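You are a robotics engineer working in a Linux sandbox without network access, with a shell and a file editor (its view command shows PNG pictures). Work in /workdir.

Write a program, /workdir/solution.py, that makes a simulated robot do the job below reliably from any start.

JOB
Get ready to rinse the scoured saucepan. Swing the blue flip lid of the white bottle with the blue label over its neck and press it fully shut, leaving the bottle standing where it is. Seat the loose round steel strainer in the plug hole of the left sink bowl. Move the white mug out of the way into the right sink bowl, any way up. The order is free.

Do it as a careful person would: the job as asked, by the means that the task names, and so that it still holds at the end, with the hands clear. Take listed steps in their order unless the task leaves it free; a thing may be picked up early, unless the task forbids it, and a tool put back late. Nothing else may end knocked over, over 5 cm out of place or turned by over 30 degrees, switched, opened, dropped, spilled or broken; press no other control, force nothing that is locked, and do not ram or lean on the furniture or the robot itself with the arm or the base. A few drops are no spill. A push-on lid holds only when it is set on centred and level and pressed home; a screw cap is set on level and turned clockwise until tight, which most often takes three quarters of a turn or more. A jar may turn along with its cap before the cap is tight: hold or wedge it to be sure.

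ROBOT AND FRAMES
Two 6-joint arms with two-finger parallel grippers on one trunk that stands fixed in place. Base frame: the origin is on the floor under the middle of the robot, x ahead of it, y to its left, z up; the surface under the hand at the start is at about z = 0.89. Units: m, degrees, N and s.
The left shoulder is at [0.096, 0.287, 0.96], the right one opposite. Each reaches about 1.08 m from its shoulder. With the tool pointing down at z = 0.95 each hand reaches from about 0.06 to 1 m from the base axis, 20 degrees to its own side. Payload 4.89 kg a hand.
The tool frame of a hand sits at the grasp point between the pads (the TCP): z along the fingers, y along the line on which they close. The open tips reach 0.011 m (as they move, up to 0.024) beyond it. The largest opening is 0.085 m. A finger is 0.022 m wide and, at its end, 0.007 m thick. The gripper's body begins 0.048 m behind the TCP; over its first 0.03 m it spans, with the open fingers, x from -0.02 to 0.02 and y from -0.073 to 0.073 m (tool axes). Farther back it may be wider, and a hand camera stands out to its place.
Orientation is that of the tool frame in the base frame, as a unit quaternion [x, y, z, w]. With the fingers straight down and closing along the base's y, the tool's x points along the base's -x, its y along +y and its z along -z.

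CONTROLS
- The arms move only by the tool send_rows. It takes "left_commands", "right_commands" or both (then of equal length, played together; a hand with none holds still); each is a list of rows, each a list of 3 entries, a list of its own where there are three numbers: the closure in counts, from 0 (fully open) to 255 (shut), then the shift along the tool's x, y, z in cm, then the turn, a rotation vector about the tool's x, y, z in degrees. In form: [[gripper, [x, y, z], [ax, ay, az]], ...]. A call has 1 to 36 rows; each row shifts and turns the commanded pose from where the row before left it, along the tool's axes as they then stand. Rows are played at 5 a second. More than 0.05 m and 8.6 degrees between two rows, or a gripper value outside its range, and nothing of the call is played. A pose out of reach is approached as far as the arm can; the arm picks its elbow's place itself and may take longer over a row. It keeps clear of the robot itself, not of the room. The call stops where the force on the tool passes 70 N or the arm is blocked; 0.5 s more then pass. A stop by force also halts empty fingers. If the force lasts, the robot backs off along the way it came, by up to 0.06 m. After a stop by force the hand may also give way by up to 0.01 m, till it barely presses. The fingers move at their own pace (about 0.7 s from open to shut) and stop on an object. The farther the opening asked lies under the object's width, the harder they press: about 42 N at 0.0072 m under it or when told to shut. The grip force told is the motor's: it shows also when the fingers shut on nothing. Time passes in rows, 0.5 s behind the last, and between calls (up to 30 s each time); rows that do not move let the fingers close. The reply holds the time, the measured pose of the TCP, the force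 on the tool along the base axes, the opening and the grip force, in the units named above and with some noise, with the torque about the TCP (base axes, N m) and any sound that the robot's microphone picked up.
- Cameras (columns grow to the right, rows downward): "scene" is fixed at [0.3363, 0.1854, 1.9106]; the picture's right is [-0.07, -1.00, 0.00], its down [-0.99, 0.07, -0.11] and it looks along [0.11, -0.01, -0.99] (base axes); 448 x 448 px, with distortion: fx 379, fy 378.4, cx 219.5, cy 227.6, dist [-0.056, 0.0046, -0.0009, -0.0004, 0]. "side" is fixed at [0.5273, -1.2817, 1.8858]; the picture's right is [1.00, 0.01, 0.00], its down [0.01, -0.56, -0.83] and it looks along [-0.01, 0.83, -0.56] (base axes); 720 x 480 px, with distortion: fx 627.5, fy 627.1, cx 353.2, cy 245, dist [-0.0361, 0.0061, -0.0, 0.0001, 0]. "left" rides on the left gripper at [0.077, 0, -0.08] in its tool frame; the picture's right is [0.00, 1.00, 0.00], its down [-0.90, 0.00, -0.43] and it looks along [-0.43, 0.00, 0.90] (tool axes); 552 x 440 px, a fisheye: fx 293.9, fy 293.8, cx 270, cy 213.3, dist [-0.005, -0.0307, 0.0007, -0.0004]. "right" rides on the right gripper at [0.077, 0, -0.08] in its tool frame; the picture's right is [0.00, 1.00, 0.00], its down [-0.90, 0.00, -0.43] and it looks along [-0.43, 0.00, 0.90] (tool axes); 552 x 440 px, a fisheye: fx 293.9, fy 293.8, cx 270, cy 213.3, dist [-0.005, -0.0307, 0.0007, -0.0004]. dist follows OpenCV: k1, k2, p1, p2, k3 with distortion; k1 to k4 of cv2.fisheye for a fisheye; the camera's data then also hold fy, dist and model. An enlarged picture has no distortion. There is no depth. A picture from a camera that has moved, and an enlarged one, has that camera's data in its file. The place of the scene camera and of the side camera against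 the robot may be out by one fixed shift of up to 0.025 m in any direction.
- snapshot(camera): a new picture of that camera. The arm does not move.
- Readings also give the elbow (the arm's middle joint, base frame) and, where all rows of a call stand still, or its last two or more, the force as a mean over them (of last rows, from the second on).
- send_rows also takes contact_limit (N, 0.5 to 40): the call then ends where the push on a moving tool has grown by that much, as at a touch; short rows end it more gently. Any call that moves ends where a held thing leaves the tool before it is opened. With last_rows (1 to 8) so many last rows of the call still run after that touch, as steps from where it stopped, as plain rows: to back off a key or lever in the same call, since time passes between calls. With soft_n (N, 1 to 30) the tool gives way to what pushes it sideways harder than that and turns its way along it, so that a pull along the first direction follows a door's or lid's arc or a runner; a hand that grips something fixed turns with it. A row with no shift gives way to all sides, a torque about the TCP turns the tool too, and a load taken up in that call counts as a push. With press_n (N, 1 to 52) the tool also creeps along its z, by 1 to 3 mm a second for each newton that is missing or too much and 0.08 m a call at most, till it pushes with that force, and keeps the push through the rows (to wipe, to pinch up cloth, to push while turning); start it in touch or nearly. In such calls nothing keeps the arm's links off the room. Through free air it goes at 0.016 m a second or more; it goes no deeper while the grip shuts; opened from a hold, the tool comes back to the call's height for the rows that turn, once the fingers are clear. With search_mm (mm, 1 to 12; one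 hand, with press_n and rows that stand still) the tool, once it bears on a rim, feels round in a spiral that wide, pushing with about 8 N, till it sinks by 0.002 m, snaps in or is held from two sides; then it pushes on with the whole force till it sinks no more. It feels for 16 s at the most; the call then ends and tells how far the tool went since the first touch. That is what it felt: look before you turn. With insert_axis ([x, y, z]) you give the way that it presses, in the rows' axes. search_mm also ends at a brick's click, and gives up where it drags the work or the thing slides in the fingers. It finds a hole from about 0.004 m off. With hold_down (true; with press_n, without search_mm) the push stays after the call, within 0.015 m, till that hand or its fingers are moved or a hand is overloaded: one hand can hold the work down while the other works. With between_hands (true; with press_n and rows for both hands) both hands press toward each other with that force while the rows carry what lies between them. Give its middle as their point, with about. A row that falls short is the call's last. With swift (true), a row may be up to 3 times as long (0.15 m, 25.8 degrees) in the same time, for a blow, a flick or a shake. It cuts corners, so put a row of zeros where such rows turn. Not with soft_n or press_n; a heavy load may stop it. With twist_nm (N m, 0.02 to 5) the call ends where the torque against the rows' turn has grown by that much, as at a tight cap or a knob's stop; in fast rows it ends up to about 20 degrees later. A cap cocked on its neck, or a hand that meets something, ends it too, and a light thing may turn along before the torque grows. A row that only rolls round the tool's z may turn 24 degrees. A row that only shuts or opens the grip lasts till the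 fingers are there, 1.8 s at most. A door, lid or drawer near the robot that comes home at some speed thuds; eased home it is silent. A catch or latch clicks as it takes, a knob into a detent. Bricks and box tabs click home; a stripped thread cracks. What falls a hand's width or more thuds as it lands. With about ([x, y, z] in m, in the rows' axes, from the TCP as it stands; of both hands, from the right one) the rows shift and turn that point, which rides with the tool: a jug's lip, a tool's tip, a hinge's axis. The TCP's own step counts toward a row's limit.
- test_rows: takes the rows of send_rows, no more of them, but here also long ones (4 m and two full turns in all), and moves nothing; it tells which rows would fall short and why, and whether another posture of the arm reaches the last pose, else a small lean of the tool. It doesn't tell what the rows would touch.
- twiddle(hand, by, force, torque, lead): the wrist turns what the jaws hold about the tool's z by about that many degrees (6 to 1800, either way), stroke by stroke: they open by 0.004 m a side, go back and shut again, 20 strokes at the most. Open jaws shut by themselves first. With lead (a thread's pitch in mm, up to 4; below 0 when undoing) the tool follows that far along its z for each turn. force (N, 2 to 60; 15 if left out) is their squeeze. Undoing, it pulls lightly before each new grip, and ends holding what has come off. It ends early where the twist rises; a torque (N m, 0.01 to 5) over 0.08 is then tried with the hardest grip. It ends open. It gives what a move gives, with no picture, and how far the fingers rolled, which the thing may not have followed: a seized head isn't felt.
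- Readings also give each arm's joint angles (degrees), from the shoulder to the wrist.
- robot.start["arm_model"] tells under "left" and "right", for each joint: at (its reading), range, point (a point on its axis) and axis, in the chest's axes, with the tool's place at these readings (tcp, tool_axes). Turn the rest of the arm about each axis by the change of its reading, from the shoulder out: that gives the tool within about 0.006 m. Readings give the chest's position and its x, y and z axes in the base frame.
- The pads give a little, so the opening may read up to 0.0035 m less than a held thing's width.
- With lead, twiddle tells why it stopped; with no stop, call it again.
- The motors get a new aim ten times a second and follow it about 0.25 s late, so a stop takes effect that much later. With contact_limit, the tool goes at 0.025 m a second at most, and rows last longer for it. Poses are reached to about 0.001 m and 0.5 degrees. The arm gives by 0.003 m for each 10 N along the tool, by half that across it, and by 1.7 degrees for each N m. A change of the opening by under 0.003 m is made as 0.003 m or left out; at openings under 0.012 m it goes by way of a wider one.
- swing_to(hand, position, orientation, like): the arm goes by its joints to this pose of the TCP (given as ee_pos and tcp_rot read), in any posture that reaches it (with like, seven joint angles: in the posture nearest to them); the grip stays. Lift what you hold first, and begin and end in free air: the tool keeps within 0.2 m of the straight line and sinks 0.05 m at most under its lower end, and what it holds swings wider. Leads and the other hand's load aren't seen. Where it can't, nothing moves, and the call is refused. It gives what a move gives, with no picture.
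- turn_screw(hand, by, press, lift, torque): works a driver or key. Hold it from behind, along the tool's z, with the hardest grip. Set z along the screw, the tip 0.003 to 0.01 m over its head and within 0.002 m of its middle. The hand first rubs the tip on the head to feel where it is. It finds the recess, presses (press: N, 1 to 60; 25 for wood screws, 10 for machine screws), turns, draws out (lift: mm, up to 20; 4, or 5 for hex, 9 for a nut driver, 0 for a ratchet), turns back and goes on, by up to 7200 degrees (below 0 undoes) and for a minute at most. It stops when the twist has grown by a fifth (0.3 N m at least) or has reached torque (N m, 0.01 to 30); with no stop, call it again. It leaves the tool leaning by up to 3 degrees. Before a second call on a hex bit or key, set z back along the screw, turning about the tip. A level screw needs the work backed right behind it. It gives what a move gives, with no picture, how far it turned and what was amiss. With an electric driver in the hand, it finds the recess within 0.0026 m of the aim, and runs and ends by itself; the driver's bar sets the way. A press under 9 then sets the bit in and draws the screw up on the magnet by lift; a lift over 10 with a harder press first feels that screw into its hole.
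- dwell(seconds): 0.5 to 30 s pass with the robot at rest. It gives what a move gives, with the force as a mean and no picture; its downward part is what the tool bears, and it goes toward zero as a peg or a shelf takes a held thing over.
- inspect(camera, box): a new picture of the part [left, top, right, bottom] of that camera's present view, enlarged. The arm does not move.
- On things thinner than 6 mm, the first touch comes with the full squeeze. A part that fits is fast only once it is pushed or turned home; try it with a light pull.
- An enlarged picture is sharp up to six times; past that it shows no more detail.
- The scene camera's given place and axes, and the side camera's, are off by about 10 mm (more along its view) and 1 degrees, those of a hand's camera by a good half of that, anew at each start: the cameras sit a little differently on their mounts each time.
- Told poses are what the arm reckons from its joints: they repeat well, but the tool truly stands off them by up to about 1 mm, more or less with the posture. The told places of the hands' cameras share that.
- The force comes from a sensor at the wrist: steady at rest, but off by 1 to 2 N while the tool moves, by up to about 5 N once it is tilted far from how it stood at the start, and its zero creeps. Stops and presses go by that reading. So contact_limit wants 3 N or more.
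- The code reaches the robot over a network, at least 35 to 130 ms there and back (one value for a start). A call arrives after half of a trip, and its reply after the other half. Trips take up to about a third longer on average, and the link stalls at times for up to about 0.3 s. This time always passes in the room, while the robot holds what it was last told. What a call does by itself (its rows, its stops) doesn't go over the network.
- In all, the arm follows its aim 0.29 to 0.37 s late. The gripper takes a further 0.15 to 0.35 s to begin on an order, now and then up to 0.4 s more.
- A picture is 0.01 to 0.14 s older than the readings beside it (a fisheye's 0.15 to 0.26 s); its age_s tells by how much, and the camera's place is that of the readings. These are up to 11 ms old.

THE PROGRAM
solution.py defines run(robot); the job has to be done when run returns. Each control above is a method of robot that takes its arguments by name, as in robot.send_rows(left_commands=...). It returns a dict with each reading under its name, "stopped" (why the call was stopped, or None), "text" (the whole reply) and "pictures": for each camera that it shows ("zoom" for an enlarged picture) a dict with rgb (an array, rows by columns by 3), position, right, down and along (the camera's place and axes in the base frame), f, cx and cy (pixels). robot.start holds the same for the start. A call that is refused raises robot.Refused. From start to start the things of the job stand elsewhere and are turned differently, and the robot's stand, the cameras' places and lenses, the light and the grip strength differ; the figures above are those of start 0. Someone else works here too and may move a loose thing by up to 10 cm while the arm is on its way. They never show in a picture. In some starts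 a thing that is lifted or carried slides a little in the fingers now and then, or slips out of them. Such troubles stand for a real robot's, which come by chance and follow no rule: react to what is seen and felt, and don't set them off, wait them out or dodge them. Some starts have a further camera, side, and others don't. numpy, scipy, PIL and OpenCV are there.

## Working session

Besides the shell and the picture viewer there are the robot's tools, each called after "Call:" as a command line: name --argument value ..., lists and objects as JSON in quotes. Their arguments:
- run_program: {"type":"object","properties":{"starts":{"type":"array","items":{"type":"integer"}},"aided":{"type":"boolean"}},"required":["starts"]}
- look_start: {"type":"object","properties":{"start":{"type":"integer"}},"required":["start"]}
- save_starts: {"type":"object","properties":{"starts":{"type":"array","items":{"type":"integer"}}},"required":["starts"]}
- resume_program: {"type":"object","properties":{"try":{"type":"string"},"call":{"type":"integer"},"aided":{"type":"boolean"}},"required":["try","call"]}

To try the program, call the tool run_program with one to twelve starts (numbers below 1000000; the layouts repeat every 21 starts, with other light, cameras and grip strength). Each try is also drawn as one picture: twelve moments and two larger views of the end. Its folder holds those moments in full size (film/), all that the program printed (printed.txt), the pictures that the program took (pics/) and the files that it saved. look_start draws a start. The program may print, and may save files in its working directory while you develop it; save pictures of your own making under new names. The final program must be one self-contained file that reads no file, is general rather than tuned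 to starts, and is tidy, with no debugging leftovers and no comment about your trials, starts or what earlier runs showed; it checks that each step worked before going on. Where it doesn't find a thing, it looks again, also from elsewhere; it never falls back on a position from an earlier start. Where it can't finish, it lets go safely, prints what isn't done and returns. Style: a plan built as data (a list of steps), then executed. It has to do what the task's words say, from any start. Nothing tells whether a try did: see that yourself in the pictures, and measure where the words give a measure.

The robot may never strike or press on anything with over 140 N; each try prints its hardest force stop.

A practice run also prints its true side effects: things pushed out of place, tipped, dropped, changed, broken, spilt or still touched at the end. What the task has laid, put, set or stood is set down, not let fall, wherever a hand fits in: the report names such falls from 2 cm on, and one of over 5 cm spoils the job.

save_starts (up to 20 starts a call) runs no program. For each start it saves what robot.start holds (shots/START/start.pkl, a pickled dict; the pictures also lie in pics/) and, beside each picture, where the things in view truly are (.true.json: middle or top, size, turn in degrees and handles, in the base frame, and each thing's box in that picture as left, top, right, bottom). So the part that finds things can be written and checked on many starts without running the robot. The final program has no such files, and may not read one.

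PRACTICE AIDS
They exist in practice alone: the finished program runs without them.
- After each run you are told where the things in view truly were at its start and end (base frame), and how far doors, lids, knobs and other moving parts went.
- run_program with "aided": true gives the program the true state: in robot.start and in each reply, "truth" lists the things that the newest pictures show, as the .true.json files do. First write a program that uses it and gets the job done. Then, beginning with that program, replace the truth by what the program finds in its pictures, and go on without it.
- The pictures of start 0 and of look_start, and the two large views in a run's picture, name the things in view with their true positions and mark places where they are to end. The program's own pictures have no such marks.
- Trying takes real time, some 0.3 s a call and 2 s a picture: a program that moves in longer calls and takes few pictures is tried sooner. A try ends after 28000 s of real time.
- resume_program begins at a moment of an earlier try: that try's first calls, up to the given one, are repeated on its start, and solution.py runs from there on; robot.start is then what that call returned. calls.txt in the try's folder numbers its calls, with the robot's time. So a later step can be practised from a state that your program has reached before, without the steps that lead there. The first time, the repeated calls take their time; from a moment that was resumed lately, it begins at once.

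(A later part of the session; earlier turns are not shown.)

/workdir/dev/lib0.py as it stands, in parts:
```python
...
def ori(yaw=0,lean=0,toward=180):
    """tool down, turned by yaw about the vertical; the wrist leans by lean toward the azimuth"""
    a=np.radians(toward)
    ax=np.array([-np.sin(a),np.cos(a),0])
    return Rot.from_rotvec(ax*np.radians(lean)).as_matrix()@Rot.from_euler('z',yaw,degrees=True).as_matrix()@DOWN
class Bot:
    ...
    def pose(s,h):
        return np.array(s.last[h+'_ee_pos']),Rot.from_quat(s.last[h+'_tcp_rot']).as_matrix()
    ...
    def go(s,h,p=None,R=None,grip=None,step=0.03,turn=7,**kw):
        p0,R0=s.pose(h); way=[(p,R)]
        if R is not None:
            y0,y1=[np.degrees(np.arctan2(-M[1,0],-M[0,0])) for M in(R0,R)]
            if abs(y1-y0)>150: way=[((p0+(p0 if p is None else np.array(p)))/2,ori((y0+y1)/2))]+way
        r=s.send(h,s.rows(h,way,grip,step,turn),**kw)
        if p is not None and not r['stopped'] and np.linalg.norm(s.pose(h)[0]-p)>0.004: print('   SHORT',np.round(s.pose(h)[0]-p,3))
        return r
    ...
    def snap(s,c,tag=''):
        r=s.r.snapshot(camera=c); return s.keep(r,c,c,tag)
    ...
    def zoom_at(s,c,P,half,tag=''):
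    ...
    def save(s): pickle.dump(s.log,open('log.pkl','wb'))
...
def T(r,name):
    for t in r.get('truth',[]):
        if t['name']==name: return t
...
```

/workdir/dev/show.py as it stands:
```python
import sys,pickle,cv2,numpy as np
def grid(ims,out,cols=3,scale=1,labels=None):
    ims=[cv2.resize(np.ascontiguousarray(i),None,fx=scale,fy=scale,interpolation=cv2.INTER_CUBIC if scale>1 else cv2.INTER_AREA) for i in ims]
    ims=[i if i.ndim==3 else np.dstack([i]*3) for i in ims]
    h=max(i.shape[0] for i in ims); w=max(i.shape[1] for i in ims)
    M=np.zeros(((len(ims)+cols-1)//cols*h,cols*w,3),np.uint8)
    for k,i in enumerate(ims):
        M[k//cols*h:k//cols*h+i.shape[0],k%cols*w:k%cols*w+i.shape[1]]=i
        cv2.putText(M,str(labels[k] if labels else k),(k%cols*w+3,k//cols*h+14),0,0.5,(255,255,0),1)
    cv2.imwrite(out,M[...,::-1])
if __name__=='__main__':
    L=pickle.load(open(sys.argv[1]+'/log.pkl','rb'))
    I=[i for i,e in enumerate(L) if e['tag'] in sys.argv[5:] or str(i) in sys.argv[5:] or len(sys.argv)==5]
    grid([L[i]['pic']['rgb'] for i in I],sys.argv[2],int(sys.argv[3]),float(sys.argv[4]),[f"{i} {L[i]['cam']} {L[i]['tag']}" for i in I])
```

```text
71.2 str go [0.279 0.32  0.935] w 0.0246 Fz 0.6 ): the force on the tool 
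73.2 str carry [0.279 0.32  0.935] w 0.0137 Fz 0.7   sink strainer intool [ 1.  1. 25.] [0.274, 0.317, 0.91] t0
90.8 str carry [0.532 0.389 0.784] w 0.0137 Fz 0.7 ): the force on the tool 
92.5 str carry [0.532 0.389 0.784] w 0.0183 Fz 0.4   sink strainer [0.533, 0.385, 0.759] y-1 t0 rel[  1  -4 -25]
END cream cleaner ([0.59, 0.02, 0.876], -90.0, 0)
END mug ([0.472, -0.003, 0.814], 103.0, 180)
END sink strainer ([0.533, 0.385, 0.759], -1.0, 0)
END saucepan ([0.538, 0.322, 0.818], 134.0, 180)
END drinking glass ([0.615, 0.419, 0.829], -90.0, 180)

start 7: the program ran to its end; ended at 103 s after 48 calls; force stops 0; side effects: none; picture: runs/011_start7/film.png
truly, at the start (base frame, m): cream cleaner flip lid middle [0.673, 0.02, 0.995], turned to 120.0 degrees (shut 0.0, open 150.0); sink strainer middle [0.325, 0.318, 0.91], turned -90.0 degrees; left plug hole top [0.584, 0.385, 0.749], turned -90.0 degrees; mug middle [0.51, 0.258, 0.813], turned 102.0 degrees; right sink bowl top [0.594, -0.051, 0.773], turned -90.0 degrees; tap spout middle [0.691, 0.194, 0.954], turned to 0.0 degrees (shut 0.0, open 113.0); tap lever middle [0.721, 0.12, 0.988], turned to -0.0 degrees (shut 0.0, open 24.0); tap heat control middle [0.733, 0.131, 0.963], turned to 45.0 degrees (shut 45.0, open -45.0); saucepan middle [0.588, 0.322, 0.818], turned 134.0 degrees; drinking glass middle [0.665, 0.419, 0.829], turned -90.0 degrees; sponge middle [0.5, -0.345, 0.916]
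truly, at the end (base frame, m): cream cleaner flip lid middle [0.64, 0.02, 0.983], turned to -0.0 degrees (shut 0.0, open 150.0); sink strainer middle [0.583, 0.384, 0.759], turned -1.0 degrees; left plug hole top [0.584, 0.385, 0.749], turned -90.0 degrees; mug middle [0.521, -0.004, 0.814], turned 102.0 degrees; right sink bowl top [0.594, -0.051, 0.773], turned -90.0 degrees; saucepan middle [0.588, 0.322, 0.818], turned 134.0 degrees; drinking glass middle [0.665, 0.419, 0.829], turned -90.0 degrees; tap spout middle [0.691, 0.194, 0.954], turned to 0.0 degrees (shut 0.0, open 113.0); sponge middle [0.5, -0.345, 0.916]; tap heat control middle [0.733, 0.131, 0.963], turned to 45.0 degrees (shut 45.0, open -45.0); tap lever middle [0.721, 0.12, 0.988], turned to -0.0 degrees (shut 0.0, open 24.0); dishwasher program dial middle [0.305, -0.61, 0.777], turned to 0.0 degrees (shut 0.0, open 240.0); steel scourer middle [0.613, -0.344, 0.915]; cream cleaner middle [0.64, 0.02, 0.876], turned -90.0 degrees; washing-up liquid middle [0.715, -0.345, 1.012], turned -15.0 degrees
truly, parts that move: cream cleaner flip lid turns from 0 (shut) to 150 (open) degrees: 120 at the start, -0 to 120 on the way, -0 at the end; tap spout turns from 0 (shut) to 113 (open) degrees: 0 at the start, 0 to 0 on the way, 0 at the end; tap lever turns from 0 (shut) to 24 (open) degrees: -0 at the start, -0 to -0 on the way, -0 at the end; tap heat control turns from 45 (shut) to -45 (open) degrees: 45 at the start, 45 to 45 on the way, 45 at the end; dishwasher program dial turns from 0 (shut) to 240 (open) degrees: 0 at the start, 0 to 0 on the way, 0 at the end; soap pump slides from 0 (shut) to 13 (open) mm: -0 at the start, -0 to -0 on the way, -0 at the end; left sink cupboard door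 turns from 0 (shut) to 80 (open) degrees: 0 at the start, 0 to 0 on the way, 0 at the end; right sink cupboard door turns from 0 (shut) to 108 (open) degrees: 0 at the start, 0 to 0 on the way, 0 at the end
 lid [0.636 0.02  1.011] w 0.0 Fz 26.6  click
   SHORT [ 0.001 -0.    -0.013]
46.0 mug carry [0.513 0.241 0.832] w 0.0684 Fz 0.5   mug intool [11. 14. 18.] [0.509, 0.258, 0.814] t180
60.0 mug carry [ 0.525 -0.02   0.831] w 0.0684 Fz -0.8 ): the force on the tool 
61.8 mug carry [ 0.525 -0.02   0.831] w 0.085 Fz 1.4   mug [0.521, -0.004, 0.814] y102 t180 rel[ -4  16 -17]
73.3 str go [0.33  0.32  0.935] w 0.0252 Fz 2.0 ): the force on the tool 
75.0 str carry [0.33  0.32  0.935] w 0.0137 Fz 0.9   sink strainer intool [ 2.  2. 25.] [0.324, 0.318, 0.91] t0
92.5 str carry [0.582 0.389 0.784] w 0.0137 Fz 0.8 ): the force on the tool 
94.1 str carry [0.582 0.389 0.784] w 0.0187 Fz 0.0   sink strainer [0.583, 0.384, 0.759] y-1 t0 rel[  1  -5 -24]
END cream cleaner ([0.64, 0.02, 0.876], -90.0, 0)
END mug ([0.521, -0.004, 0.814], 102.0, 180)
END sink strainer ([0.583, 0.384, 0.759], -1.0, 0)
END saucepan ([0.588, 0.322, 0.818], 134.0, 180)
END drinking glass ([0.665, 0.419, 0.829], -90.0, 180)

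start 8: the program crashed; ended at 63 s after 28 calls; force stops 0; side effects: none; picture: runs/011_start8/film.png
truly, at the start (base frame, m): cream cleaner flip lid middle [0.673, 0.02, 0.995], turned to 120.0 degrees (shut 0.0, open 150.0); sink strainer middle [0.325, 0.318, 0.91], turned -90.0 degrees; left plug hole top [0.584, 0.385, 0.749], turned -90.0 degrees; mug middle [0.51, 0.258, 0.813], turned 102.0 degrees; right sink bowl top [0.594, -0.051, 0.773], turned -90.0 degrees; sponge middle [0.5, -0.345, 0.916]; cream cleaner middle [0.64, 0.02, 0.876], turned -90.0 degrees; tap lever middle [0.721, 0.12, 0.988], turned to -0.0 degrees (shut 0.0, open 24.0); steel scourer middle [0.613, -0.344, 0.915]; washing-up liquid middle [0.715, -0.345, 1.012], turned -15.0 degrees; soap pump middle [0.801, -0.175, 0.976], slid to -0.0 (shut 0.0, open 0.013); tap spout middle [0.691, 0.194, 0.954], turned to 0.0 degrees (shut 0.0, open 113.0); tap heat control middle [0.733, 0.131, 0.963], turned to 45.0 degrees (shut 45.0, open -45.0); saucepan middle [0.588, 0.322, 0.818], turned 134.0 degrees
truly, at the end (base frame, m): 
truly, parts that move: cream cleaner flip lid turns from 0 (shut) to 150 (open) degrees: 120 at the start, -0 to 120 on the way, -0 at the end; tap lever turns from 0 (shut) to 24 (open) degrees: -0 at the start, -0 to -0 on the way, -0 at the end; soap pump slides from 0 (shut) to 13 (open) mm: -0 at the start, -0 to -0 on the way, -0 at the end; tap spout turns from 0 (shut) to 113 (open) degrees: 0 at the start, 0 to 0 on the way, 0 at the end; tap heat control turns from 45 (shut) to -45 (open) degrees: 45 at the start, 45 to 45 on the way, 45 at the end; lamp switch turns from -8 (shut) to 8 (open) degrees: 8 at the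 start, 8 to 8 on the way, 8 at the end; dishwasher program dial turns from 0 (shut) to 240 (open) degrees: 0 at the start, 0 to 0 on the way, 0 at the end; left sink cupboard door turns from 0 (shut) to 80 (open) degrees: 0 at the start, 0 to 0 on the way, 0 at the end
missing ['cream cleaner', 'drinking glass']
26.7 lid [0.636 0.019 1.014] w 0.0 Fz 2.0 ): the force on the tool 
30.2 lid [0.636 0.02  1.012] w 0.0 Fz 19.2  click
   SHORT [ 0.001  0.001 -0.01 ]
44.8 mug carry [0.514 0.242 0.831] w 0.0679 Fz 1.2   mug intool [10. 13. 17.] [0.51, 0.258, 0.814] t180
55.4 mug carry [ 0.526 -0.02   0.854] w 0.0676 Fz -1.0   mug intool [11. 13. 20.] [0.521, -0.004, 0.834] t179
58.8 mug carry [ 0.525 -0.02   0.834] w 0.0676 Fz -1.8 ): the force on the tool 
Traceback (most recent call last):
  File "solution.py", line 149, in run
    if T(b.last,'sink strainer')['tilt']>15: print('strainer tipped'); break
       ~~~~~~~~~~~~~~~~~~~~~~~~~^^^^^^^^
TypeError: 'NoneType' object is not subscriptable

start 9: the program crashed; ended at 48 s after 23 calls; force stops 0; side effects: none; picture: runs/011_start9/film.png
truly, at the start (base frame, m): cream cleaner flip lid middle [0.673, 0.02, 0.995], turned to 120.0 degrees (shut 0.0, open 150.0); sink strainer middle [0.325, 0.318, 0.91], turned -90.0 degrees; left plug hole top [0.584, 0.385, 0.749], turned -90.0 degrees; mug middle [0.51, 0.258, 0.813], turned 102.0 degrees; right sink bowl top [0.594, -0.051, 0.773], turned -90.0 degrees; tap spout middle [0.691, 0.194, 0.954], turned to 0.0 degrees (shut 0.0, open 113.0); tap lever middle [0.721, 0.12, 0.988], turned to -0.0 degrees (shut 0.0, open 24.0); saucepan middle [0.588, 0.322, 0.818], turned 134.0 degrees; tap heat control middle [0.733, 0.131, 0.963], turned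 to 45.0 degrees (shut 45.0, open -45.0); drinking glass middle [0.665, 0.419, 0.829], turned -90.0 degrees; sponge middle [0.5, -0.345, 0.916]
truly, at the end (base frame, m): 
truly, parts that move: cream cleaner flip lid turns from 0 (shut) to 150 (open) degrees: 120 at the start, -0 to 120 on the way, -0 at the end; tap spout turns from 0 (shut) to 113 (open) degrees: 0 at the start, 0 to 0 on the way, 0 at the end; tap lever turns from 0 (shut) to 24 (open) degrees: -0 at the start, -0 to -0 on the way, -0 at the end; tap heat control turns from 45 (shut) to -45 (open) degrees: 45 at the start, 45 to 45 on the way, 45 at the end; dishwasher program dial turns from 0 (shut) to 240 (open) degrees: 0 at the start, 0 to 0 on the way, 0 at the end; soap pump slides from 0 (shut) to 13 (open) mm: -0 at the start, -0 to -0 on the way, -0 at the end; left sink cupboard door turns from 0 (shut) to 80 (open) degrees: 0 at the start, 0 to 0 on the way, 0 at the end
missing ['cream cleaner', 'drinking glass']
26.3 lid [0.636 0.02  1.014] w 0.0 Fz 1.2 ): the force on the tool 
29.8 lid [0.636 0.02  1.012] w 0.0 Fz 18.1  click
   SHORT [-0.    -0.    -0.009]
43.6 mug carry [0.513 0.242 0.832] w 0.0681 Fz 0.4   mug intool [10. 14. 18.] [0.51, 0.259, 0.814] t180
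45.5 mug carry [0.514 0.241 0.878] w 0.0075 Fz 0.7 : the held thing left th 
Traceback (most recent call last):
  File "solution.py", line 127, in run
    if t['tilt']<170: print('mug tipped'); break
       ~^^^^^^^^
TypeError: 'NoneType' object is not subscriptable

start 10: the program ran to its end; ended at 103 s after 48 calls; force stops 0; side effects: none; picture: runs/011_start10/film.png
truly, at the start (base frame, m): cream cleaner flip lid middle [0.673, 0.02, 0.995], turned to 120.0 degrees (shut 0.0, open 150.0); sink strainer middle [0.325, 0.318, 0.91], turned -90.0 degrees; left plug hole top [0.584, 0.385, 0.749], turned -90.0 degrees; mug middle [0.51, 0.258, 0.813], turned 102.0 degrees; right sink bowl top [0.594, -0.051, 0.773], turned -90.0 degrees; sponge middle [0.5, -0.345, 0.916]; tap spout middle [0.691, 0.194, 0.954], turned to 0.0 degrees (shut 0.0, open 113.0)
truly, at the end (base frame, m): cream cleaner flip lid middle [0.64, 0.02, 0.983], turned to -0.0 degrees (shut 0.0, open 150.0); sink strainer middle [0.584, 0.384, 0.759], turned -17.0 degrees; mug middle [0.52, -0.003, 0.814], turned 103.0 degrees; right sink bowl top [0.594, -0.051, 0.773], turned -90.0 degrees; saucepan middle [0.588, 0.322, 0.818], turned 134.0 degrees; drinking glass middle [0.665, 0.419, 0.829], turned -90.0 degrees; tap spout middle [0.691, 0.194, 0.954], turned to 0.0 degrees (shut 0.0, open 113.0); sponge middle [0.5, -0.345, 0.916]; tap heat control middle [0.733, 0.131, 0.963], turned to 45.0 degrees (shut 45.0, open -45.0); tap lever middle [0.721, 0.12, 0.988], turned to -0.0 degrees (shut 0.0, open 24.0); dishwasher program dial middle [0.305, -0.61, 0.777], turned to 0.0 degrees (shut 0.0, open 240.0); steel scourer middle [0.613, -0.344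, 0.915]; cream cleaner middle [0.64, 0.02, 0.876], turned -90.0 degrees; washing-up liquid middle [0.715, -0.345, 1.012], turned -15.0 degrees
truly, parts that move: cream cleaner flip lid turns from 0 (shut) to 150 (open) degrees: 120 at the start, -0 to 120 on the way, -0 at the end; tap spout turns from 0 (shut) to 113 (open) degrees: 0 at the start, 0 to 0 on the way, 0 at the end; tap lever turns from 0 (shut) to 24 (open) degrees: -0 at the start, -0 to -0 on the way, -0 at the end; lamp switch turns from -8 (shut) to 8 (open) degrees: 8 at the start, 8 to 8 on the way, 8 at the end; tap heat control turns from 45 (shut) to -45 (open) degrees: 45 at the start, 45 to 45 on the way, 45 at the end; dishwasher program dial turns from 0 (shut) to 240 (open) degrees: 0 at the start, 0 to 0 on the way, 0 at the end; soap pump slides from 0 (shut) to 13 (open) mm: -0 at the start, -0 to -0 on the way, -0 at the end; left sink cupboard door turns from 0 (shut) to 80 (open) degrees: 0 at the start, 0 to 0 on the way, 0 at the end
lid [0.635 0.021 1.012] w 0.0 Fz 30.3  click
   SHORT [ 0.001 -0.001 -0.015]
46.2 mug carry [0.514 0.242 0.831] w 0.068 Fz 0.7   mug intool [11. 13. 17.] [0.509, 0.258, 0.814] t180
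59.5 mug carry [ 0.525 -0.02   0.832] w 0.068 Fz -1.5 ): the force on the tool 
61.4 mug carry [ 0.525 -0.02   0.832] w 0.0851 Fz 0.5   mug [0.52, -0.003, 0.814] y103 t180 rel[ -5  16 -18]
72.7 str go [0.329 0.321 0.935] w 0.0248 Fz 0.8 ): the force on the tool 
74.6 str carry [0.329 0.321 0.937] w 0.0116 Fz 4.3   sink strainer intool [ 2.  0. 24.] [0.323, 0.318, 0.914] t14
91.7 str carry [0.58  0.389 0.787] w 0.0116 Fz 0.7 : the force on the tool  
93.4 str carry [0.58  0.389 0.787] w 0.0182 Fz 1.0   sink strainer [0.584, 0.384, 0.759] y-17 t0 rel[  3  -5 -28]
END cream cleaner ([0.64, 0.02, 0.876], -90.0, 0)
END mug ([0.52, -0.003, 0.814], 103.0, 180)
END sink strainer ([0.584, 0.384, 0.759], -17.0, 0)
END saucepan ([0.588, 0.322, 0.818], 134.0, 180)
END drinking glass ([0.665, 0.419, 0.829], -90.0, 180)

start 11: the program crashed; ended at 64 s after 29 calls; force stops 0; side effects: none; picture: runs/011_start11/film.png
truly, at the start (base frame, m): cream cleaner flip lid middle [0.623, 0.07, 0.995], turned to 120.0 degrees (shut 0.0, open 150.0); sink strainer middle [0.275, 0.368, 0.91], turned -90.0 degrees; left plug hole top [0.534, 0.435, 0.749], turned -90.0 degrees; mug middle [0.46, 0.308, 0.813], turned 102.0 degrees; right sink bowl top [0.544, -0.001, 0.773], turned -90.0 degrees; tap lever middle [0.671, 0.17, 0.988], turned to -0.0 degrees (shut 0.0, open 24.0); cream cleaner middle [0.59, 0.07, 0.876], turned -90.0 degrees; tap spout middle [0.641, 0.244, 0.954], turned to 0.0 degrees (shut 0.0, open 113.0); tap heat control middle [0.683, 0.181, 0.963], turned to 45.0 degrees (shut 45.0, open -45.0); sponge middle [0.45, -0.295, 0.916]; saucepan middle [0.538, 0.372, 0.818], turned 134.0 degrees
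truly, at the end (base frame, m): 
truly, parts that move: cream cleaner flip lid turns from 0 (shut) to 150 (open) degrees: 120 at the start, -0 to 120 on the way, -0 at the end; tap lever turns from 0 (shut) to 24 (open) degrees: -0 at the start, -0 to -0 on the way, -0 at the end; tap spout turns from 0 (shut) to 113 (open) degrees: 0 at the start, 0 to 0 on the way, 0 at the end; tap heat control turns from 45 (shut) to -45 (open) degrees: 45 at the start, 45 to 45 on the way, 45 at the end; soap pump slides from 0 (shut) to 13 (open) mm: -0 at the start, -0 to -0 on the way, -0 at the end; lamp switch turns from -8 (shut) to 8 (open) degrees: 8 at the start, 8 to 8 on the way, 8 at the end; left sink cupboard door turns from 0 (shut) to 80 (open) degrees: 0 at the start, 0 to 0 on the way, 0 at the end; right sink cupboard door turns from 0 (shut) to 108 (open) degrees: 0 at the start, 0 to 0 on the way, 0 at the end
missing []
26.6 lid [0.585 0.07  1.014] w 0.0 Fz 1.2 ): the force on the tool 
31.9 lid [0.586 0.07  1.012] w 0.0 Fz 29.1  click
   SHORT [-0.     0.    -0.014]
45.9 mug carry [0.463 0.292 0.832] w 0.0681 Fz 0.3   mug intool [ 9. 13. 18.] [0.46, 0.308, 0.814] t180
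53.7 mug carry [0.475 0.031 0.975] w 0.0676 Fz -2.3   mug intool [10. 13. 22.] [0.471, 0.046, 0.953] t179
59.7 mug carry [0.475 0.03  0.835] w 0.0676 Fz -1.8 ): the force on the tool 
Traceback (most recent call last):
  File "solution.py", line 149, in run
    if T(b.last,'sink strainer')['tilt']>15: print('strainer tipped'); break
       ~~~~~~~~~~~~~~~~~~~~~~~~~^^^^^^^^
TypeError: 'NoneType' object is not subscriptable

start 12: the program crashed; ended at 62 s after 28 calls; force stops 0; side effects: none; picture: runs/011_start12/film.png
truly, at the start (base frame, m): cream cleaner flip lid middle [0.673, 0.02, 0.995], turned to 120.0 degrees (shut 0.0, open 150.0); sink strainer middle [0.325, 0.318, 0.91], turned -90.0 degrees; left plug hole top [0.584, 0.385, 0.749], turned -90.0 degrees; mug middle [0.51, 0.258, 0.813], turned 102.0 degrees; right sink bowl top [0.594, -0.051, 0.773], turned -90.0 degrees; tap spout middle [0.691, 0.194, 0.954], turned to 0.0 degrees (shut 0.0, open 113.0); tap lever middle [0.721, 0.12, 0.988], turned to -0.0 degrees (shut 0.0, open 24.0); drinking glass middle [0.665, 0.419, 0.829], turned -90.0 degrees; dish rack middle [0.728, -0.64, 0.966], turned -90.0 degrees; saucepan middle [0.588, 0.322, 0.818], turned 134.0 degrees; tap heat control middle [0.733, 0.131, 0.963], turned to 45.0 degrees (shut 45.0, open -45.0); drip tray middle [0.728, -0.64, 0.906], turned -90.0 degrees; washing-up liquid middle [0.715, -0.345, 1.012], turned -15.0 degrees; sponge middle [0.5, -0.345, 0.916]; steel scourer middle [0.613, -0.344, 0.915]
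truly, at the end (base frame, m): 
truly, parts that move: cream cleaner flip lid turns from 0 (shut) to 150 (open) degrees: 120 at the start, -0 to 120 on the way, -0 at the end; tap spout turns from 0 (shut) to 113 (open) degrees: 0 at the start, 0 to 0 on the way, 0 at the end; tap lever turns from 0 (shut) to 24 (open) degrees: -0 at the start, -0 to -0 on the way, -0 at the end; tap heat control turns from 45 (shut) to -45 (open) degrees: 45 at the start, 45 to 45 on the way, 45 at the end; dishwasher program dial turns from 0 (shut) to 240 (open) degrees: 0 at the start, 0 to 0 on the way, 0 at the end; soap pump slides from 0 (shut) to 13 (open) mm: -0 at the start, -0 to -0 on the way, -0 at the end; right sink cupboard door turns from 0 (shut) to 108 (open) degrees: 0 at the start, 0 to 0 on the way, 0 at the end
missing ['cream cleaner', 'drinking glass']
26.0 lid [0.636 0.02  1.013] w 0.0 Fz 1.3 ): the force on the tool 
29.6 lid [0.636 0.02  1.011] w 0.0 Fz 20.4  click
   SHORT [-0.    0.   -0.01]
43.5 mug carry [0.513 0.241 0.832] w 0.0679 Fz 2.0   mug intool [10. 14. 18.] [0.51, 0.258, 0.814] t180
57.6 mug carry [ 0.525 -0.02   0.832] w 0.0679 Fz -1.5 ): the force on the tool 
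Traceback (most recent call last):
  File "solution.py", line 149, in run
    if T(b.last,'sink strainer')['tilt']>15: print('strainer tipped'); break
       ~~~~~~~~~~~~~~~~~~~~~~~~~^^^^^^^^
TypeError: 'NoneType' object is not subscriptable

start 13: the program ran to its end; ended at 116 s after 62 calls; force stops 0; side effects: none; picture: runs/011_start13/film.png
truly, at the start (base frame, m): cream cleaner flip lid middle [0.673, 0.02, 0.995], turned to 120.0 degrees (shut 0.0, open 150.0); sink strainer middle [0.325, 0.318, 0.91], turned -90.0 degrees; mug middle [0.51, 0.258, 0.813], turned 102.0 degrees; right sink bowl top [0.594, -0.051, 0.773], turned -90.0 degrees; sponge middle [0.5, -0.345, 0.916]; steel scourer middle [0.613, -0.344, 0.915]; dish rack middle [0.728, -0.64, 0.966], turned -90.0 degrees; washing-up liquid middle [0.715, -0.345, 1.012], turned -15.0 degrees; drip tray middle [0.728, -0.64, 0.906], turned -90.0 degrees; tap spout middle [0.691, 0.194, 0.954], turned to 0.0 degrees (shut 0.0, open 113.0); tap lever middle [0.721, 0.12, 0.988], turned to -0.0 degrees (shut 0.0, open 24.0); tap heat control middle [0.733, 0.131, 0.963], turned to 45.0 degrees (shut 45.0, open -45.0)
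truly, at the end (base frame, m): cream cleaner flip lid middle [0.64, 0.02, 0.983], turned to -0.0 degrees (shut 0.0, open 150.0); sink strainer middle [0.583, 0.383, 0.759], turned -15.0 degrees; mug middle [0.501, 0.253, 0.814], turned 87.0 degrees; right sink bowl top [0.594, -0.051, 0.773], turned -90.0 degrees; saucepan middle [0.589, 0.322, 0.818], turned 135.0 degrees; drinking glass middle [0.665, 0.419, 0.829], turned -90.0 degrees; tap spout middle [0.691, 0.194, 0.954], turned to 0.0 degrees (shut 0.0, open 113.0); sponge middle [0.5, -0.345, 0.916]; tap heat control middle [0.733, 0.131, 0.963], turned to 45.0 degrees (shut 45.0, open -45.0); tap lever middle [0.721, 0.12, 0.988], turned to -0.0 degrees (shut 0.0, open 24.0); dishwasher program dial middle [0.305, -0.61, 0.777], turned to 0.0 degrees (shut 0.0, open 240.0); steel scourer middle [0.613, -0.344, 0.915]; cream cleaner middle [0.64, 0.02, 0.876], turned -90.0 degrees; washing-up liquid middle [0.715, -0.345, 1.012], turned -15.0 degrees
truly, parts that move: cream cleaner flip lid turns from 0 (shut) to 150 (open) degrees: 120 at the start, -0 to 120 on the way, -0 at the end; tap spout turns from 0 (shut) to 113 (open) degrees: 0 at the start, 0 to 0 on the way, 0 at the end; tap lever turns from 0 (shut) to 24 (open) degrees: -0 at the start, -0 to -0 on the way, -0 at the end; tap heat control turns from 45 (shut) to -45 (open) degrees: 45 at the start, 45 to 45 on the way, 45 at the end; lamp switch turns from -8 (shut) to 8 (open) degrees: 8 at the start, 8 to 8 on the way, 8 at the end; dishwasher program dial turns from 0 (shut) to 240 (open) degrees: 0 at the start, 0 to 0 on the way, 0 at the end; soap pump slides from 0 (shut) to 13 (open) mm: -0 at the start, -0 to -0 on the way, -0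 at the end; left sink cupboard door turns from 0 (shut) to 80 (open) degrees: 0 at the start, 0 to 0 on the way, 0 at the end
, 0.814] y87 t180 rel[ -16   95 -286]
56.7 mug go [0.5   0.237 0.86 ] w 0.0851 Fz 0.5 : the force on the tool  
65.5 mug go [0.501 0.237 0.86 ] w 0.0851 Fz 1.2 : the force on the tool  
74.5 mug go [0.5   0.236 0.86 ] w 0.0851 Fz 1.1 : the force on the tool  
84.4 str go [0.329 0.32  0.936] w 0.0247 Fz 0.6 ): the force on the tool 
86.3 str carry [0.329 0.32  0.936] w 0.0137 Fz 0.3   sink strainer intool [ 1.  3. 26.] [0.325, 0.318, 0.91] t0
96.6 str carry [0.587 0.404 0.878] w 0.0118 Fz 0.1   sink strainer intool [ 2.  1. 22.] [0.59, 0.4, 0.856] t15
104.1 str carry [0.581 0.39  0.784] w 0.0118 Fz 0.9 ): the force on the tool 
105.9 str carry [0.581 0.39  0.784] w 0.0179 Fz 0.2   sink strainer [0.583, 0.383, 0.759] y-15 t0 rel[  2  -7 -25]
END cream cleaner ([0.64, 0.02, 0.876], -90.0, 0)
END mug ([0.501, 0.253, 0.814], 87.0, 180)
END sink strainer ([0.583, 0.383, 0.759], -15.0, 0)
END saucepan ([0.589, 0.322, 0.818], 135.0, 180)
END drinking glass ([0.665, 0.419, 0.829], -90.0, 180)

start 14: the program ran to its end; ended at 102 s after 47 calls; force stops 0; side effects: none; picture: runs/011_start14/film.png
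truly, at the start (base frame, m): cream cleaner flip lid middle [0.623, 0.07, 0.995], turned to 120.0 degrees (shut 0.0, open 150.0); sink strainer middle [0.275, 0.368, 0.91], turned -90.0 degrees; mug middle [0.46, 0.308, 0.813], turned 102.0 degrees; right sink bowl top [0.544, -0.001, 0.773], turned -90.0 degrees; sponge middle [0.45, -0.295, 0.916]; tap spout middle [0.641, 0.244, 0.954], turned to 0.0 degrees (shut 0.0, open 113.0); cream cleaner middle [0.59, 0.07, 0.876], turned -90.0 degrees; tap lever middle [0.671, 0.17, 0.988], turned to -0.0 degrees (shut 0.0, open 24.0); steel scourer middle [0.563, -0.294, 0.915]; washing-up liquid middle [0.665, -0.295, 1.012], turned -15.0 degrees; tap heat control middle [0.683, 0.181, 0.963], turned to 45.0 degrees (shut 45.0, open -45.0); soap pump middle [0.751, -0.125, 0.976], slid to -0.0 (shut 0.0, open 0.013)
truly, at the end (base frame, m): cream cleaner flip lid middle [0.59, 0.07, 0.983], turned to -0.0 degrees (shut 0.0, open 150.0); sink strainer middle [0.533, 0.435, 0.759], turned -1.0 degrees; left plug hole top [0.534, 0.435, 0.749], turned -90.0 degrees; mug middle [0.47, 0.046, 0.814], turned 103.0 degrees; right sink bowl top [0.544, -0.001, 0.773], turned -90.0 degrees; saucepan middle [0.538, 0.372, 0.818], turned 134.0 degrees; drinking glass middle [0.615, 0.469, 0.829], turned -90.0 degrees; tap spout middle [0.641, 0.244, 0.954], turned to 0.0 degrees (shut 0.0, open 113.0); sponge middle [0.45, -0.295, 0.916]; tap heat control middle [0.683, 0.181, 0.963], turned to 45.0 degrees (shut 45.0, open -45.0); tap lever middle [0.671, 0.17, 0.988], turned to -0.0 degrees (shut 0.0, open 24.0); steel scourer middle [0.563, -0.294, 0.915]; dish rack middle [0.678, -0.59, 0.966], turned -90.0 degrees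; washing-up liquid middle [0.665, -0.295, 1.012], turned -15.0 degrees; cream cleaner middle [0.59, 0.07, 0.876], turned -90.0 degrees; drip tray middle [0.678, -0.59, 0.906], turned -90.0 degrees
truly, parts that move: cream cleaner flip lid turns from 0 (shut) to 150 (open) degrees: 120 at the start, -0 to 120 on the way, -0 at the end; tap spout turns from 0 (shut) to 113 (open) degrees: 0 at the start, 0 to 0 on the way, 0 at the end; tap lever turns from 0 (shut) to 24 (open) degrees: -0 at the start, -0 to -0 on the way, -0 at the end; tap heat control turns from 45 (shut) to -45 (open) degrees: 45 at the start, 45 to 45 on the way, 45 at the end; soap pump slides from 0 (shut) to 13 (open) mm: -0 at the start, -0 to -0 on the way, -0 at the end
he tool 
29.8 lid [0.586 0.07  1.011] w 0.0 Fz 19.6  click
   SHORT [ 0.001  0.001 -0.009]
43.7 mug carry [0.464 0.292 0.832] w 0.068 Fz 1.1   mug intool [10. 13. 18.] [0.46, 0.308, 0.814] t180
57.5 mug carry [0.475 0.03  0.832] w 0.068 Fz -1.7 ): the force on the tool 
59.3 mug carry [0.475 0.03  0.832] w 0.0852 Fz 0.7   mug [0.47, 0.046, 0.814] y103 t180 rel[ -5  16 -18]
71.1 str go [0.28  0.37  0.935] w 0.0252 Fz 1.5 ): the force on the tool 
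72.9 str carry [0.28  0.37  0.935] w 0.0136 Fz 0.8   sink strainer intool [ 1.  2. 25.] [0.275, 0.368, 0.91] t0
90.9 str carry [0.531 0.44  0.784] w 0.0136 Fz 1.5 ): the force on the tool 
92.4 str carry [0.531 0.44  0.784] w 0.018 Fz 1.5   sink strainer [0.533, 0.435, 0.759] y-1 t0 rel[  2  -5 -25]
END cream cleaner ([0.59, 0.07, 0.876], -90.0, 0)
END mug ([0.47, 0.046, 0.814], 103.0, 180)
END sink strainer ([0.533, 0.435, 0.759], -1.0, 0)
END saucepan ([0.538, 0.372, 0.818], 134.0, 180)
END drinking glass ([0.615, 0.469, 0.829], -90.0, 180)

start 15: the program crashed; ended at 66 s after 29 calls; force stops 0; side effects: none; picture: runs/011_start15/film.png
truly, at the start (base frame, m): cream cleaner flip lid middle [0.673, 0.02, 0.995], turned to 120.0 degrees (shut 0.0, open 150.0); sink strainer middle [0.325, 0.318, 0.91], turned -90.0 degrees; left plug hole top [0.584, 0.385, 0.749], turned -90.0 degrees; mug middle [0.51, 0.258, 0.813], turned 102.0 degrees; right sink bowl top [0.594, -0.051, 0.773], turned -90.0 degrees; tap spout middle [0.691, 0.194, 0.954], turned to 0.0 degrees (shut 0.0, open 113.0); sponge middle [0.5, -0.345, 0.916]
truly, at the end (base frame, m): 
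truly, parts that move: cream cleaner flip lid turns from 0 (shut) to 150 (open) degrees: 120 at the start, -0 to 120 on the way, -0 at the end; tap spout turns from 0 (shut) to 113 (open) degrees: 0 at the start, 0 to 0 on the way, 0 at the end; tap lever turns from 0 (shut) to 24 (open) degrees: -0 at the start, -0 to -0 on the way, -0 at the end; tap heat control turns from 45 (shut) to -45 (open) degrees: 45 at the start, 45 to 45 on the way, 45 at the end; lamp switch turns from -8 (shut) to 8 (open) degrees: 8 at the start, 8 to 8 on the way, 8 at the end; dishwasher program dial turns from 0 (shut) to 240 (open) degrees: 0 at the start, 0 to 0 on the way, 0 at the end; soap pump slides from 0 (shut) to 13 (open) mm: -0 at the start, -0 to -0 on the way, -0 at the end; left sink cupboard door turns from 0 (shut) to 80 (open) degrees: 0 at the start, 0 to 0 on the way, 0 at the end
missing ['cream cleaner', 'drinking glass']
27.1 lid [0.636 0.019 1.015] w 0.0 Fz 1.6 ): the force on the tool 
32.4 lid [0.635 0.019 1.012] w 0.0 Fz 30.1  click
   SHORT [ 0.001  0.001 -0.015]
47.4 mug carry [0.514 0.242 0.832] w 0.068 Fz 0.4   mug intool [10. 13. 18.] [0.51, 0.258, 0.814] t180
61.8 mug carry [ 0.525 -0.02   0.832] w 0.068 Fz -1.5 ): the force on the tool 
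Traceback (most recent call last):
  File "solution.py", line 149, in run
    if T(b.last,'sink strainer')['tilt']>15: print('strainer tipped'); break
       ~~~~~~~~~~~~~~~~~~~~~~~~~^^^^^^^^
TypeError: 'NoneType' object is not subscriptable
```

```bash
cd /workdir && head -14 runs/011_start13/printed.txt | cut -c1-260; sed -n 14,30p runs/011_start13/calls.txt | cut -c1-200; ls runs/011_start9/film runs/011_start13/film; python3 - <<'E'
import sys; sys.path.insert(0,'dev')
from show import *
import glob
F=sorted(glob.glob('runs/011_start9/film/*'))[-3:]+sorted(glob.glob('runs/011_start13/film/*'))[4:7]
grid([cv2.imread(f)[...,::-1] for f in F],'dev/a.png',3,1.2,F)
E
```

```text
missing ['cream cleaner', 'drinking glass']
24.8 lid [0.636 0.02  1.012] w 0.0 Fz 1.5 ): the force on the tool 
28.3 lid [0.636 0.02  1.01 ] w 0.0 Fz 20.6  click
   SHORT [ 0.001  0.    -0.009]
42.5 mug carry [0.513 0.242 0.832] w 0.0684 Fz 1.1   mug intool [10. 14. 18.] [0.51, 0.259, 0.814] t180
47.8 mug carry [0.517 0.158 0.972] w 0.0239 Fz 0.1 : the held thing left th  mug intool [ 54.  80. 159.] [0.501, 0.254, 0.814] t180
49.6 mug carry [0.517 0.158 1.1  ] w 0.0851 Fz -0.5   mug [0.501, 0.253, 0.814] y87 t180 rel[ -16   95 -286]
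56.7 mug go [0.5   0.237 0.86 ] w 0.0851 Fz 0.5 : the force on the tool  
65.5 mug go [0.501 0.237 0.86 ] w 0.0851 Fz 1.2 : the force on the tool  
74.5 mug go [0.5   0.236 0.86 ] w 0.0851 Fz 1.1 : the force on the tool  
84.4 str go [0.329 0.32  0.936] w 0.0247 Fz 0.6 ): the force on the tool 
86.3 str carry [0.329 0.32  0.936] w 0.0137 Fz 0.3   sink strainer intool [ 1.  3. 26.] [0.325, 0.318, 0.91] t0
96.6 str carry [0.587 0.404 0.878] w 0.0118 Fz 0.1   sink strainer intool [ 2.  1. 22.] [0.59, 0.4, 0.856] t15
104.1 str carry [0.581 0.39  0.784] w 0.0118 Fz 0.9 ): the force on the tool 
14 28.3 s send_rows
15 29.9 s send_rows
16 34.0 s send_rows
17 35.8 s send_rows
18 37.1 s send_rows
19 38.1 s send_rows
20 40.5 s send_rows
21 42.5 s send_rows
22 43.9 s send_rows
23 46.0 s send_rows
24 47.8 s send_rows
25 49.6 s send_rows
26 51.0 s send_rows
27 52.9 s send_rows
28 54.1 s send_rows
29 55.0 s send_rows
30 56.7 s send_rows
runs/011_start13/film:
00_0s.png
01_11s.png
02_20s.png
03_34s.png
04_46s.png
05_53s.png
06_64s.png
07_71s.png
08_84s.png
09_97s.png
10_104s.png
11_116s.png

runs/011_start9/film:
00_0s.png
01_5s.png
02_5s.png
03_14s.png
04_23s.png
05_28s.png
06_28s.png
07_35s.png
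08_42s.png
09_48s.png
10_48s.png
11_48s.png
```

View /workdir/dev/a.png

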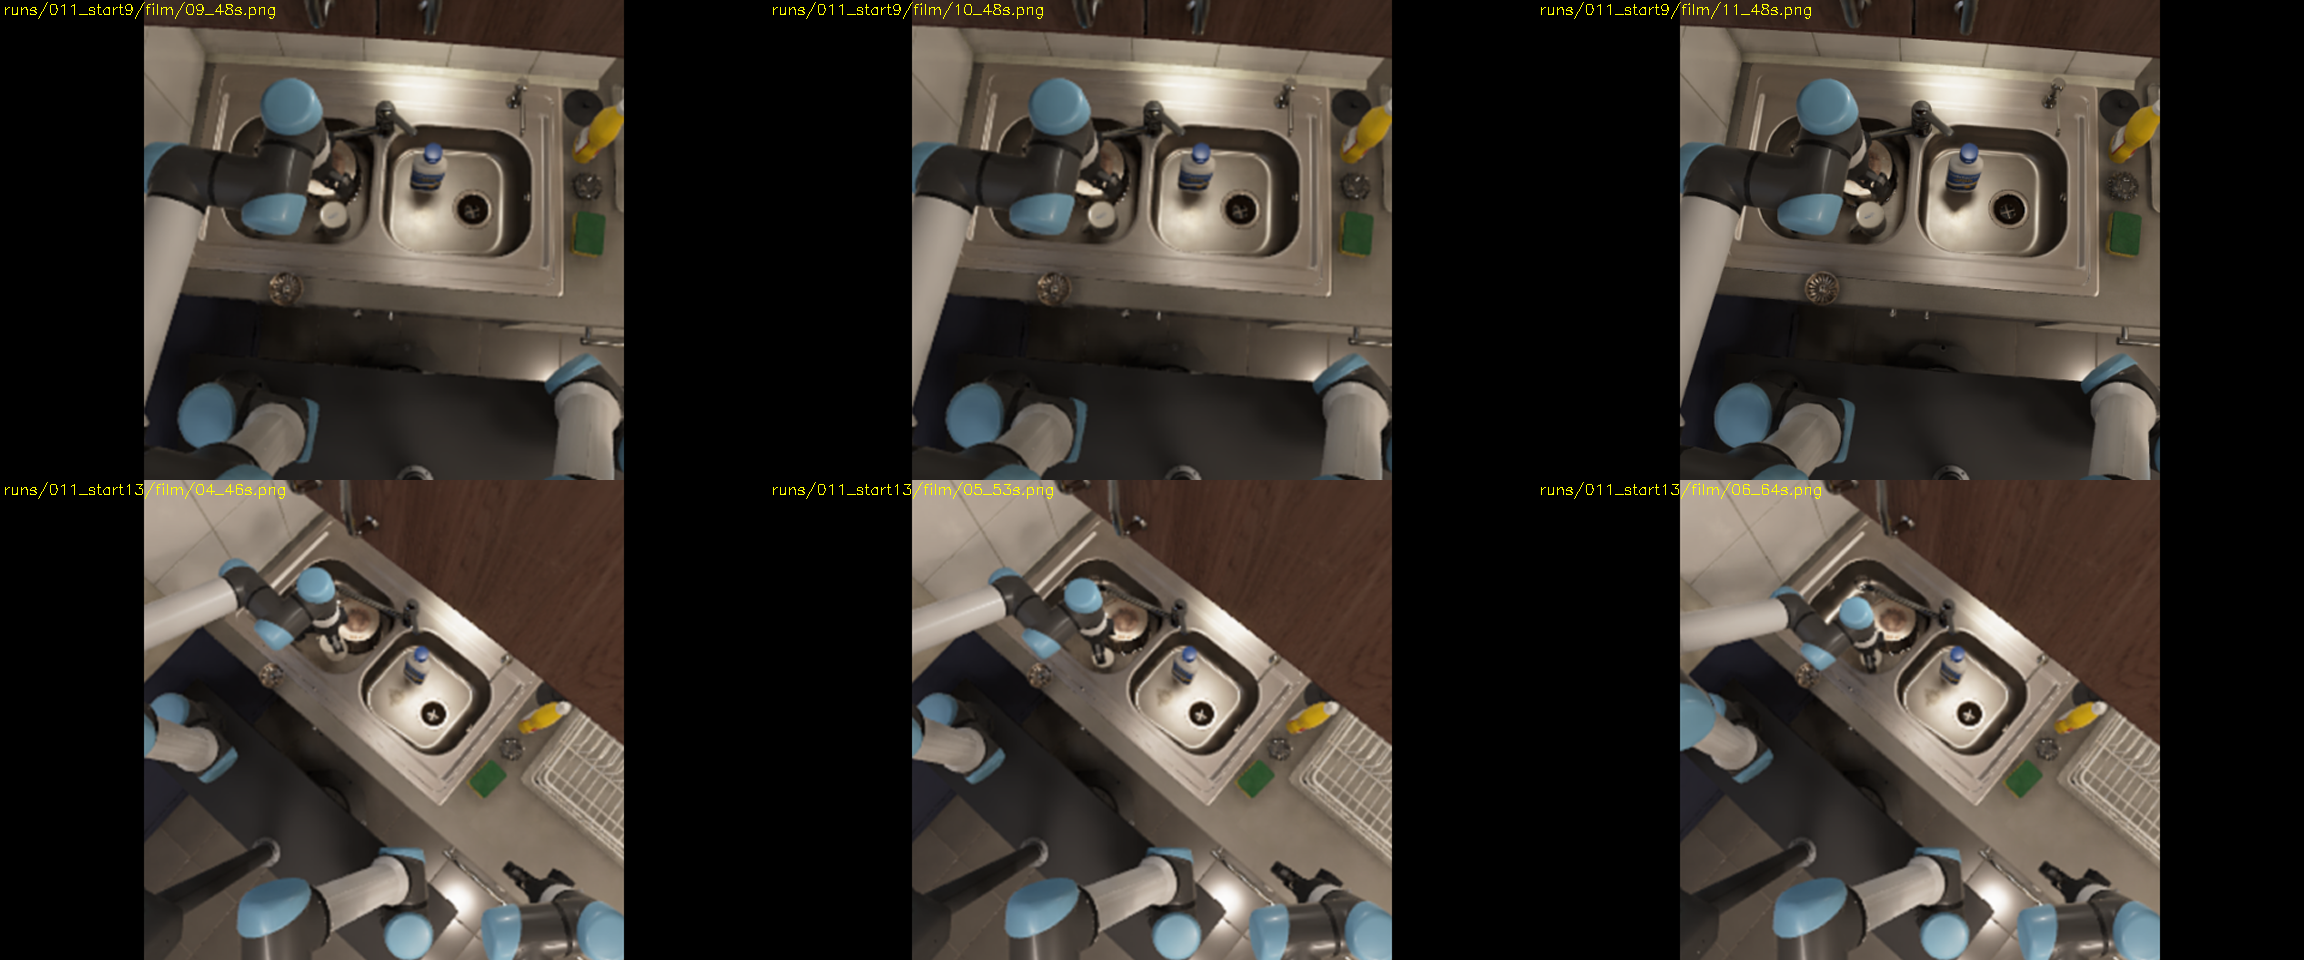

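```bash
cd /workdir && ls runs/010_start3/pics | head -20; cat runs/010_start3/pics/$(ls runs/010_start3/pics | grep json | tail -1) | head -c 900; echo; python3 - <<'E'
import sys; sys.path.insert(0,'dev')
from show import *
ims=[pickle.load(open(f'shots/{s}/start.pkl','rb'))['pictures']['left']['rgb'][:330] for s in range(24)]
grid(ims,'dev/a.png',6,0.6)
E
```

```text
000_left.json
000_left.png
000_right.json
000_right.png
000_scene.json
000_scene.png
000_side.json
000_side.png
007_left.json
007_left.png
021_zoom.json
021_zoom.png
022_left.json
022_left.png
028_zoom.json
028_zoom.png
029_left.json
029_left.png
032_left.json
032_left.png
{"position": [0.4716, 0.407, 1.0316], "right": [-0.732, 0.6359, -0.2445], "down": [0.4953, 0.7431, 0.4499], "along": [0.4679, 0.2083, -0.8589], "f": 293.9, "cx": 270.0, "cy": 213.3, "fy": 293.8, "dist": [-0.005, -0.0307, 0.0007, -0.0004], "model": "fisheye", "age_s": 0.187}
```

View /workdir/dev/a.png

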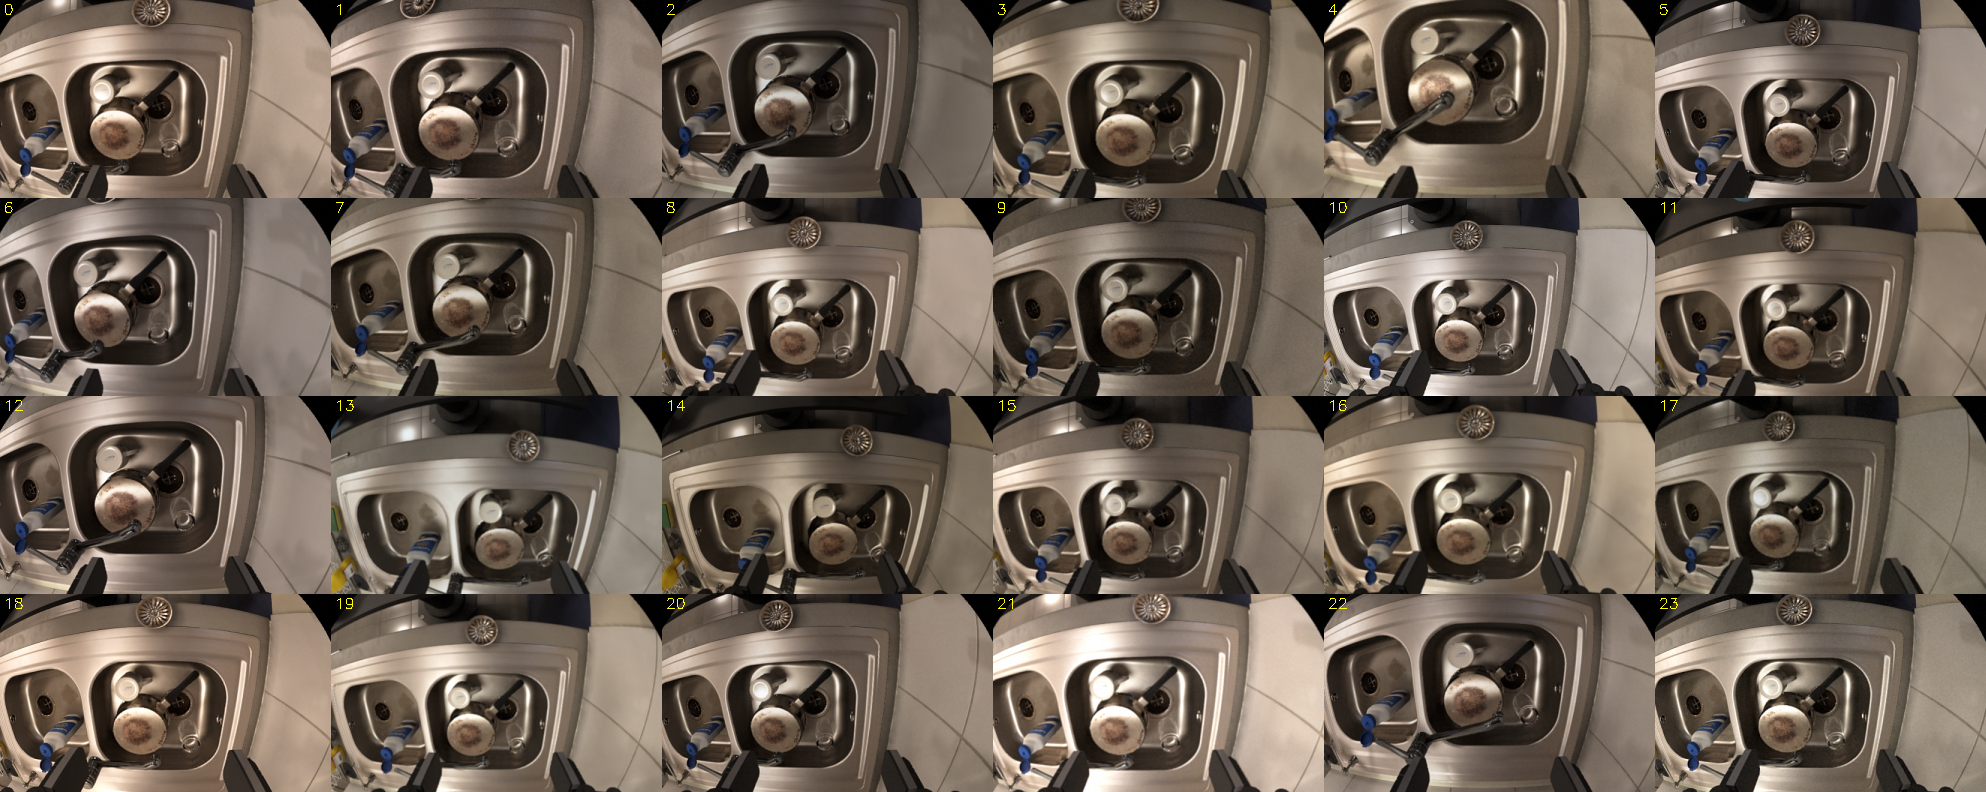

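```bash
cd /workdir && cat > dev/e9.py <<'E'
class B2(Bot):
    def say(s,h):
        if s.last['stopped']: print(s.last['stopped'])
def run(robot):
    b=B2(robot); h='left'
    p=b.pose('right')[0]; b.go('right',[min(p[0],0.40),p[1],1.15]); b.go('right',[0.33,-0.50,1.15],ori())
    sh=np.array(T(robot.start,'right sink bowl')['top'])-[0.594,-0.051,0.773]
    def eye(x,y,z,yaw,tag,P=None,half=0,sh=sh):
        a=np.radians(yaw); b.go(h,np.array([x+0.077*np.cos(a),y+0.077*np.sin(a),z])+sh,ori(yaw)); b.last=robot.dwell(seconds=0.5)
        if P is None: return b.snap(h,tag)
        d=np.linalg.norm(np.array(P)-[x,y,z+0.08]); b.zoom_at(h,np.array(P)+sh,294*np.arctan(half/d),tag)
    eye(0.373,0.15,1.15,0,'A',sh=np.zeros(3))
    R=[0.584,-0.111,0.773]; K=[0.655,0.02,0.985]; B=[0.59,0.32,0.82]
    eye(0.504,0.11,1.15,-90,'C',R,0.1)
    eye(0.63,0.14,1.11,-90,'K',K,0.06)
    eye(0.384,-0.111,1.11,-60,'C',R,0.1)
    eye(0.59,0.02,1.11,0,'K',K,0.06)
    eye(0.564,-0.131,1.15,70,'C',R,0.1)
    eye(0.65,-0.10,1.11,90,'K',K,0.06)
    eye(0.604,-0.14,1.11,160,'C',R,0.1)
    eye(0.58,0.14,1.12,100,'B',B,0.19)
    eye(0.44,0.2,1.12,110,'T')
    eye(0.50,0.26,1.12,20,'B',B,0.19)
    eye(0.47,0.42,1.12,-45,'B',B,0.19)
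    eye(0.604,0.415,1.12,-120,'B',B,0.19)
    eye(0.33,0.34,1.12,-30,'T')
    S=np.array(T(b.log[-1]['reply'],'sink strainer')['centre'])-sh
    for yaw in(-90,0,70):
        a=np.radians(yaw); eye(S[0]-0.04*np.cos(a)+0.02,S[1]-0.04*np.sin(a),1.0,yaw,'S',S,0.06)
    b.save()
E
cat dev/lib0.py dev/e9.py > solution.py
```

```text
(no output)
```

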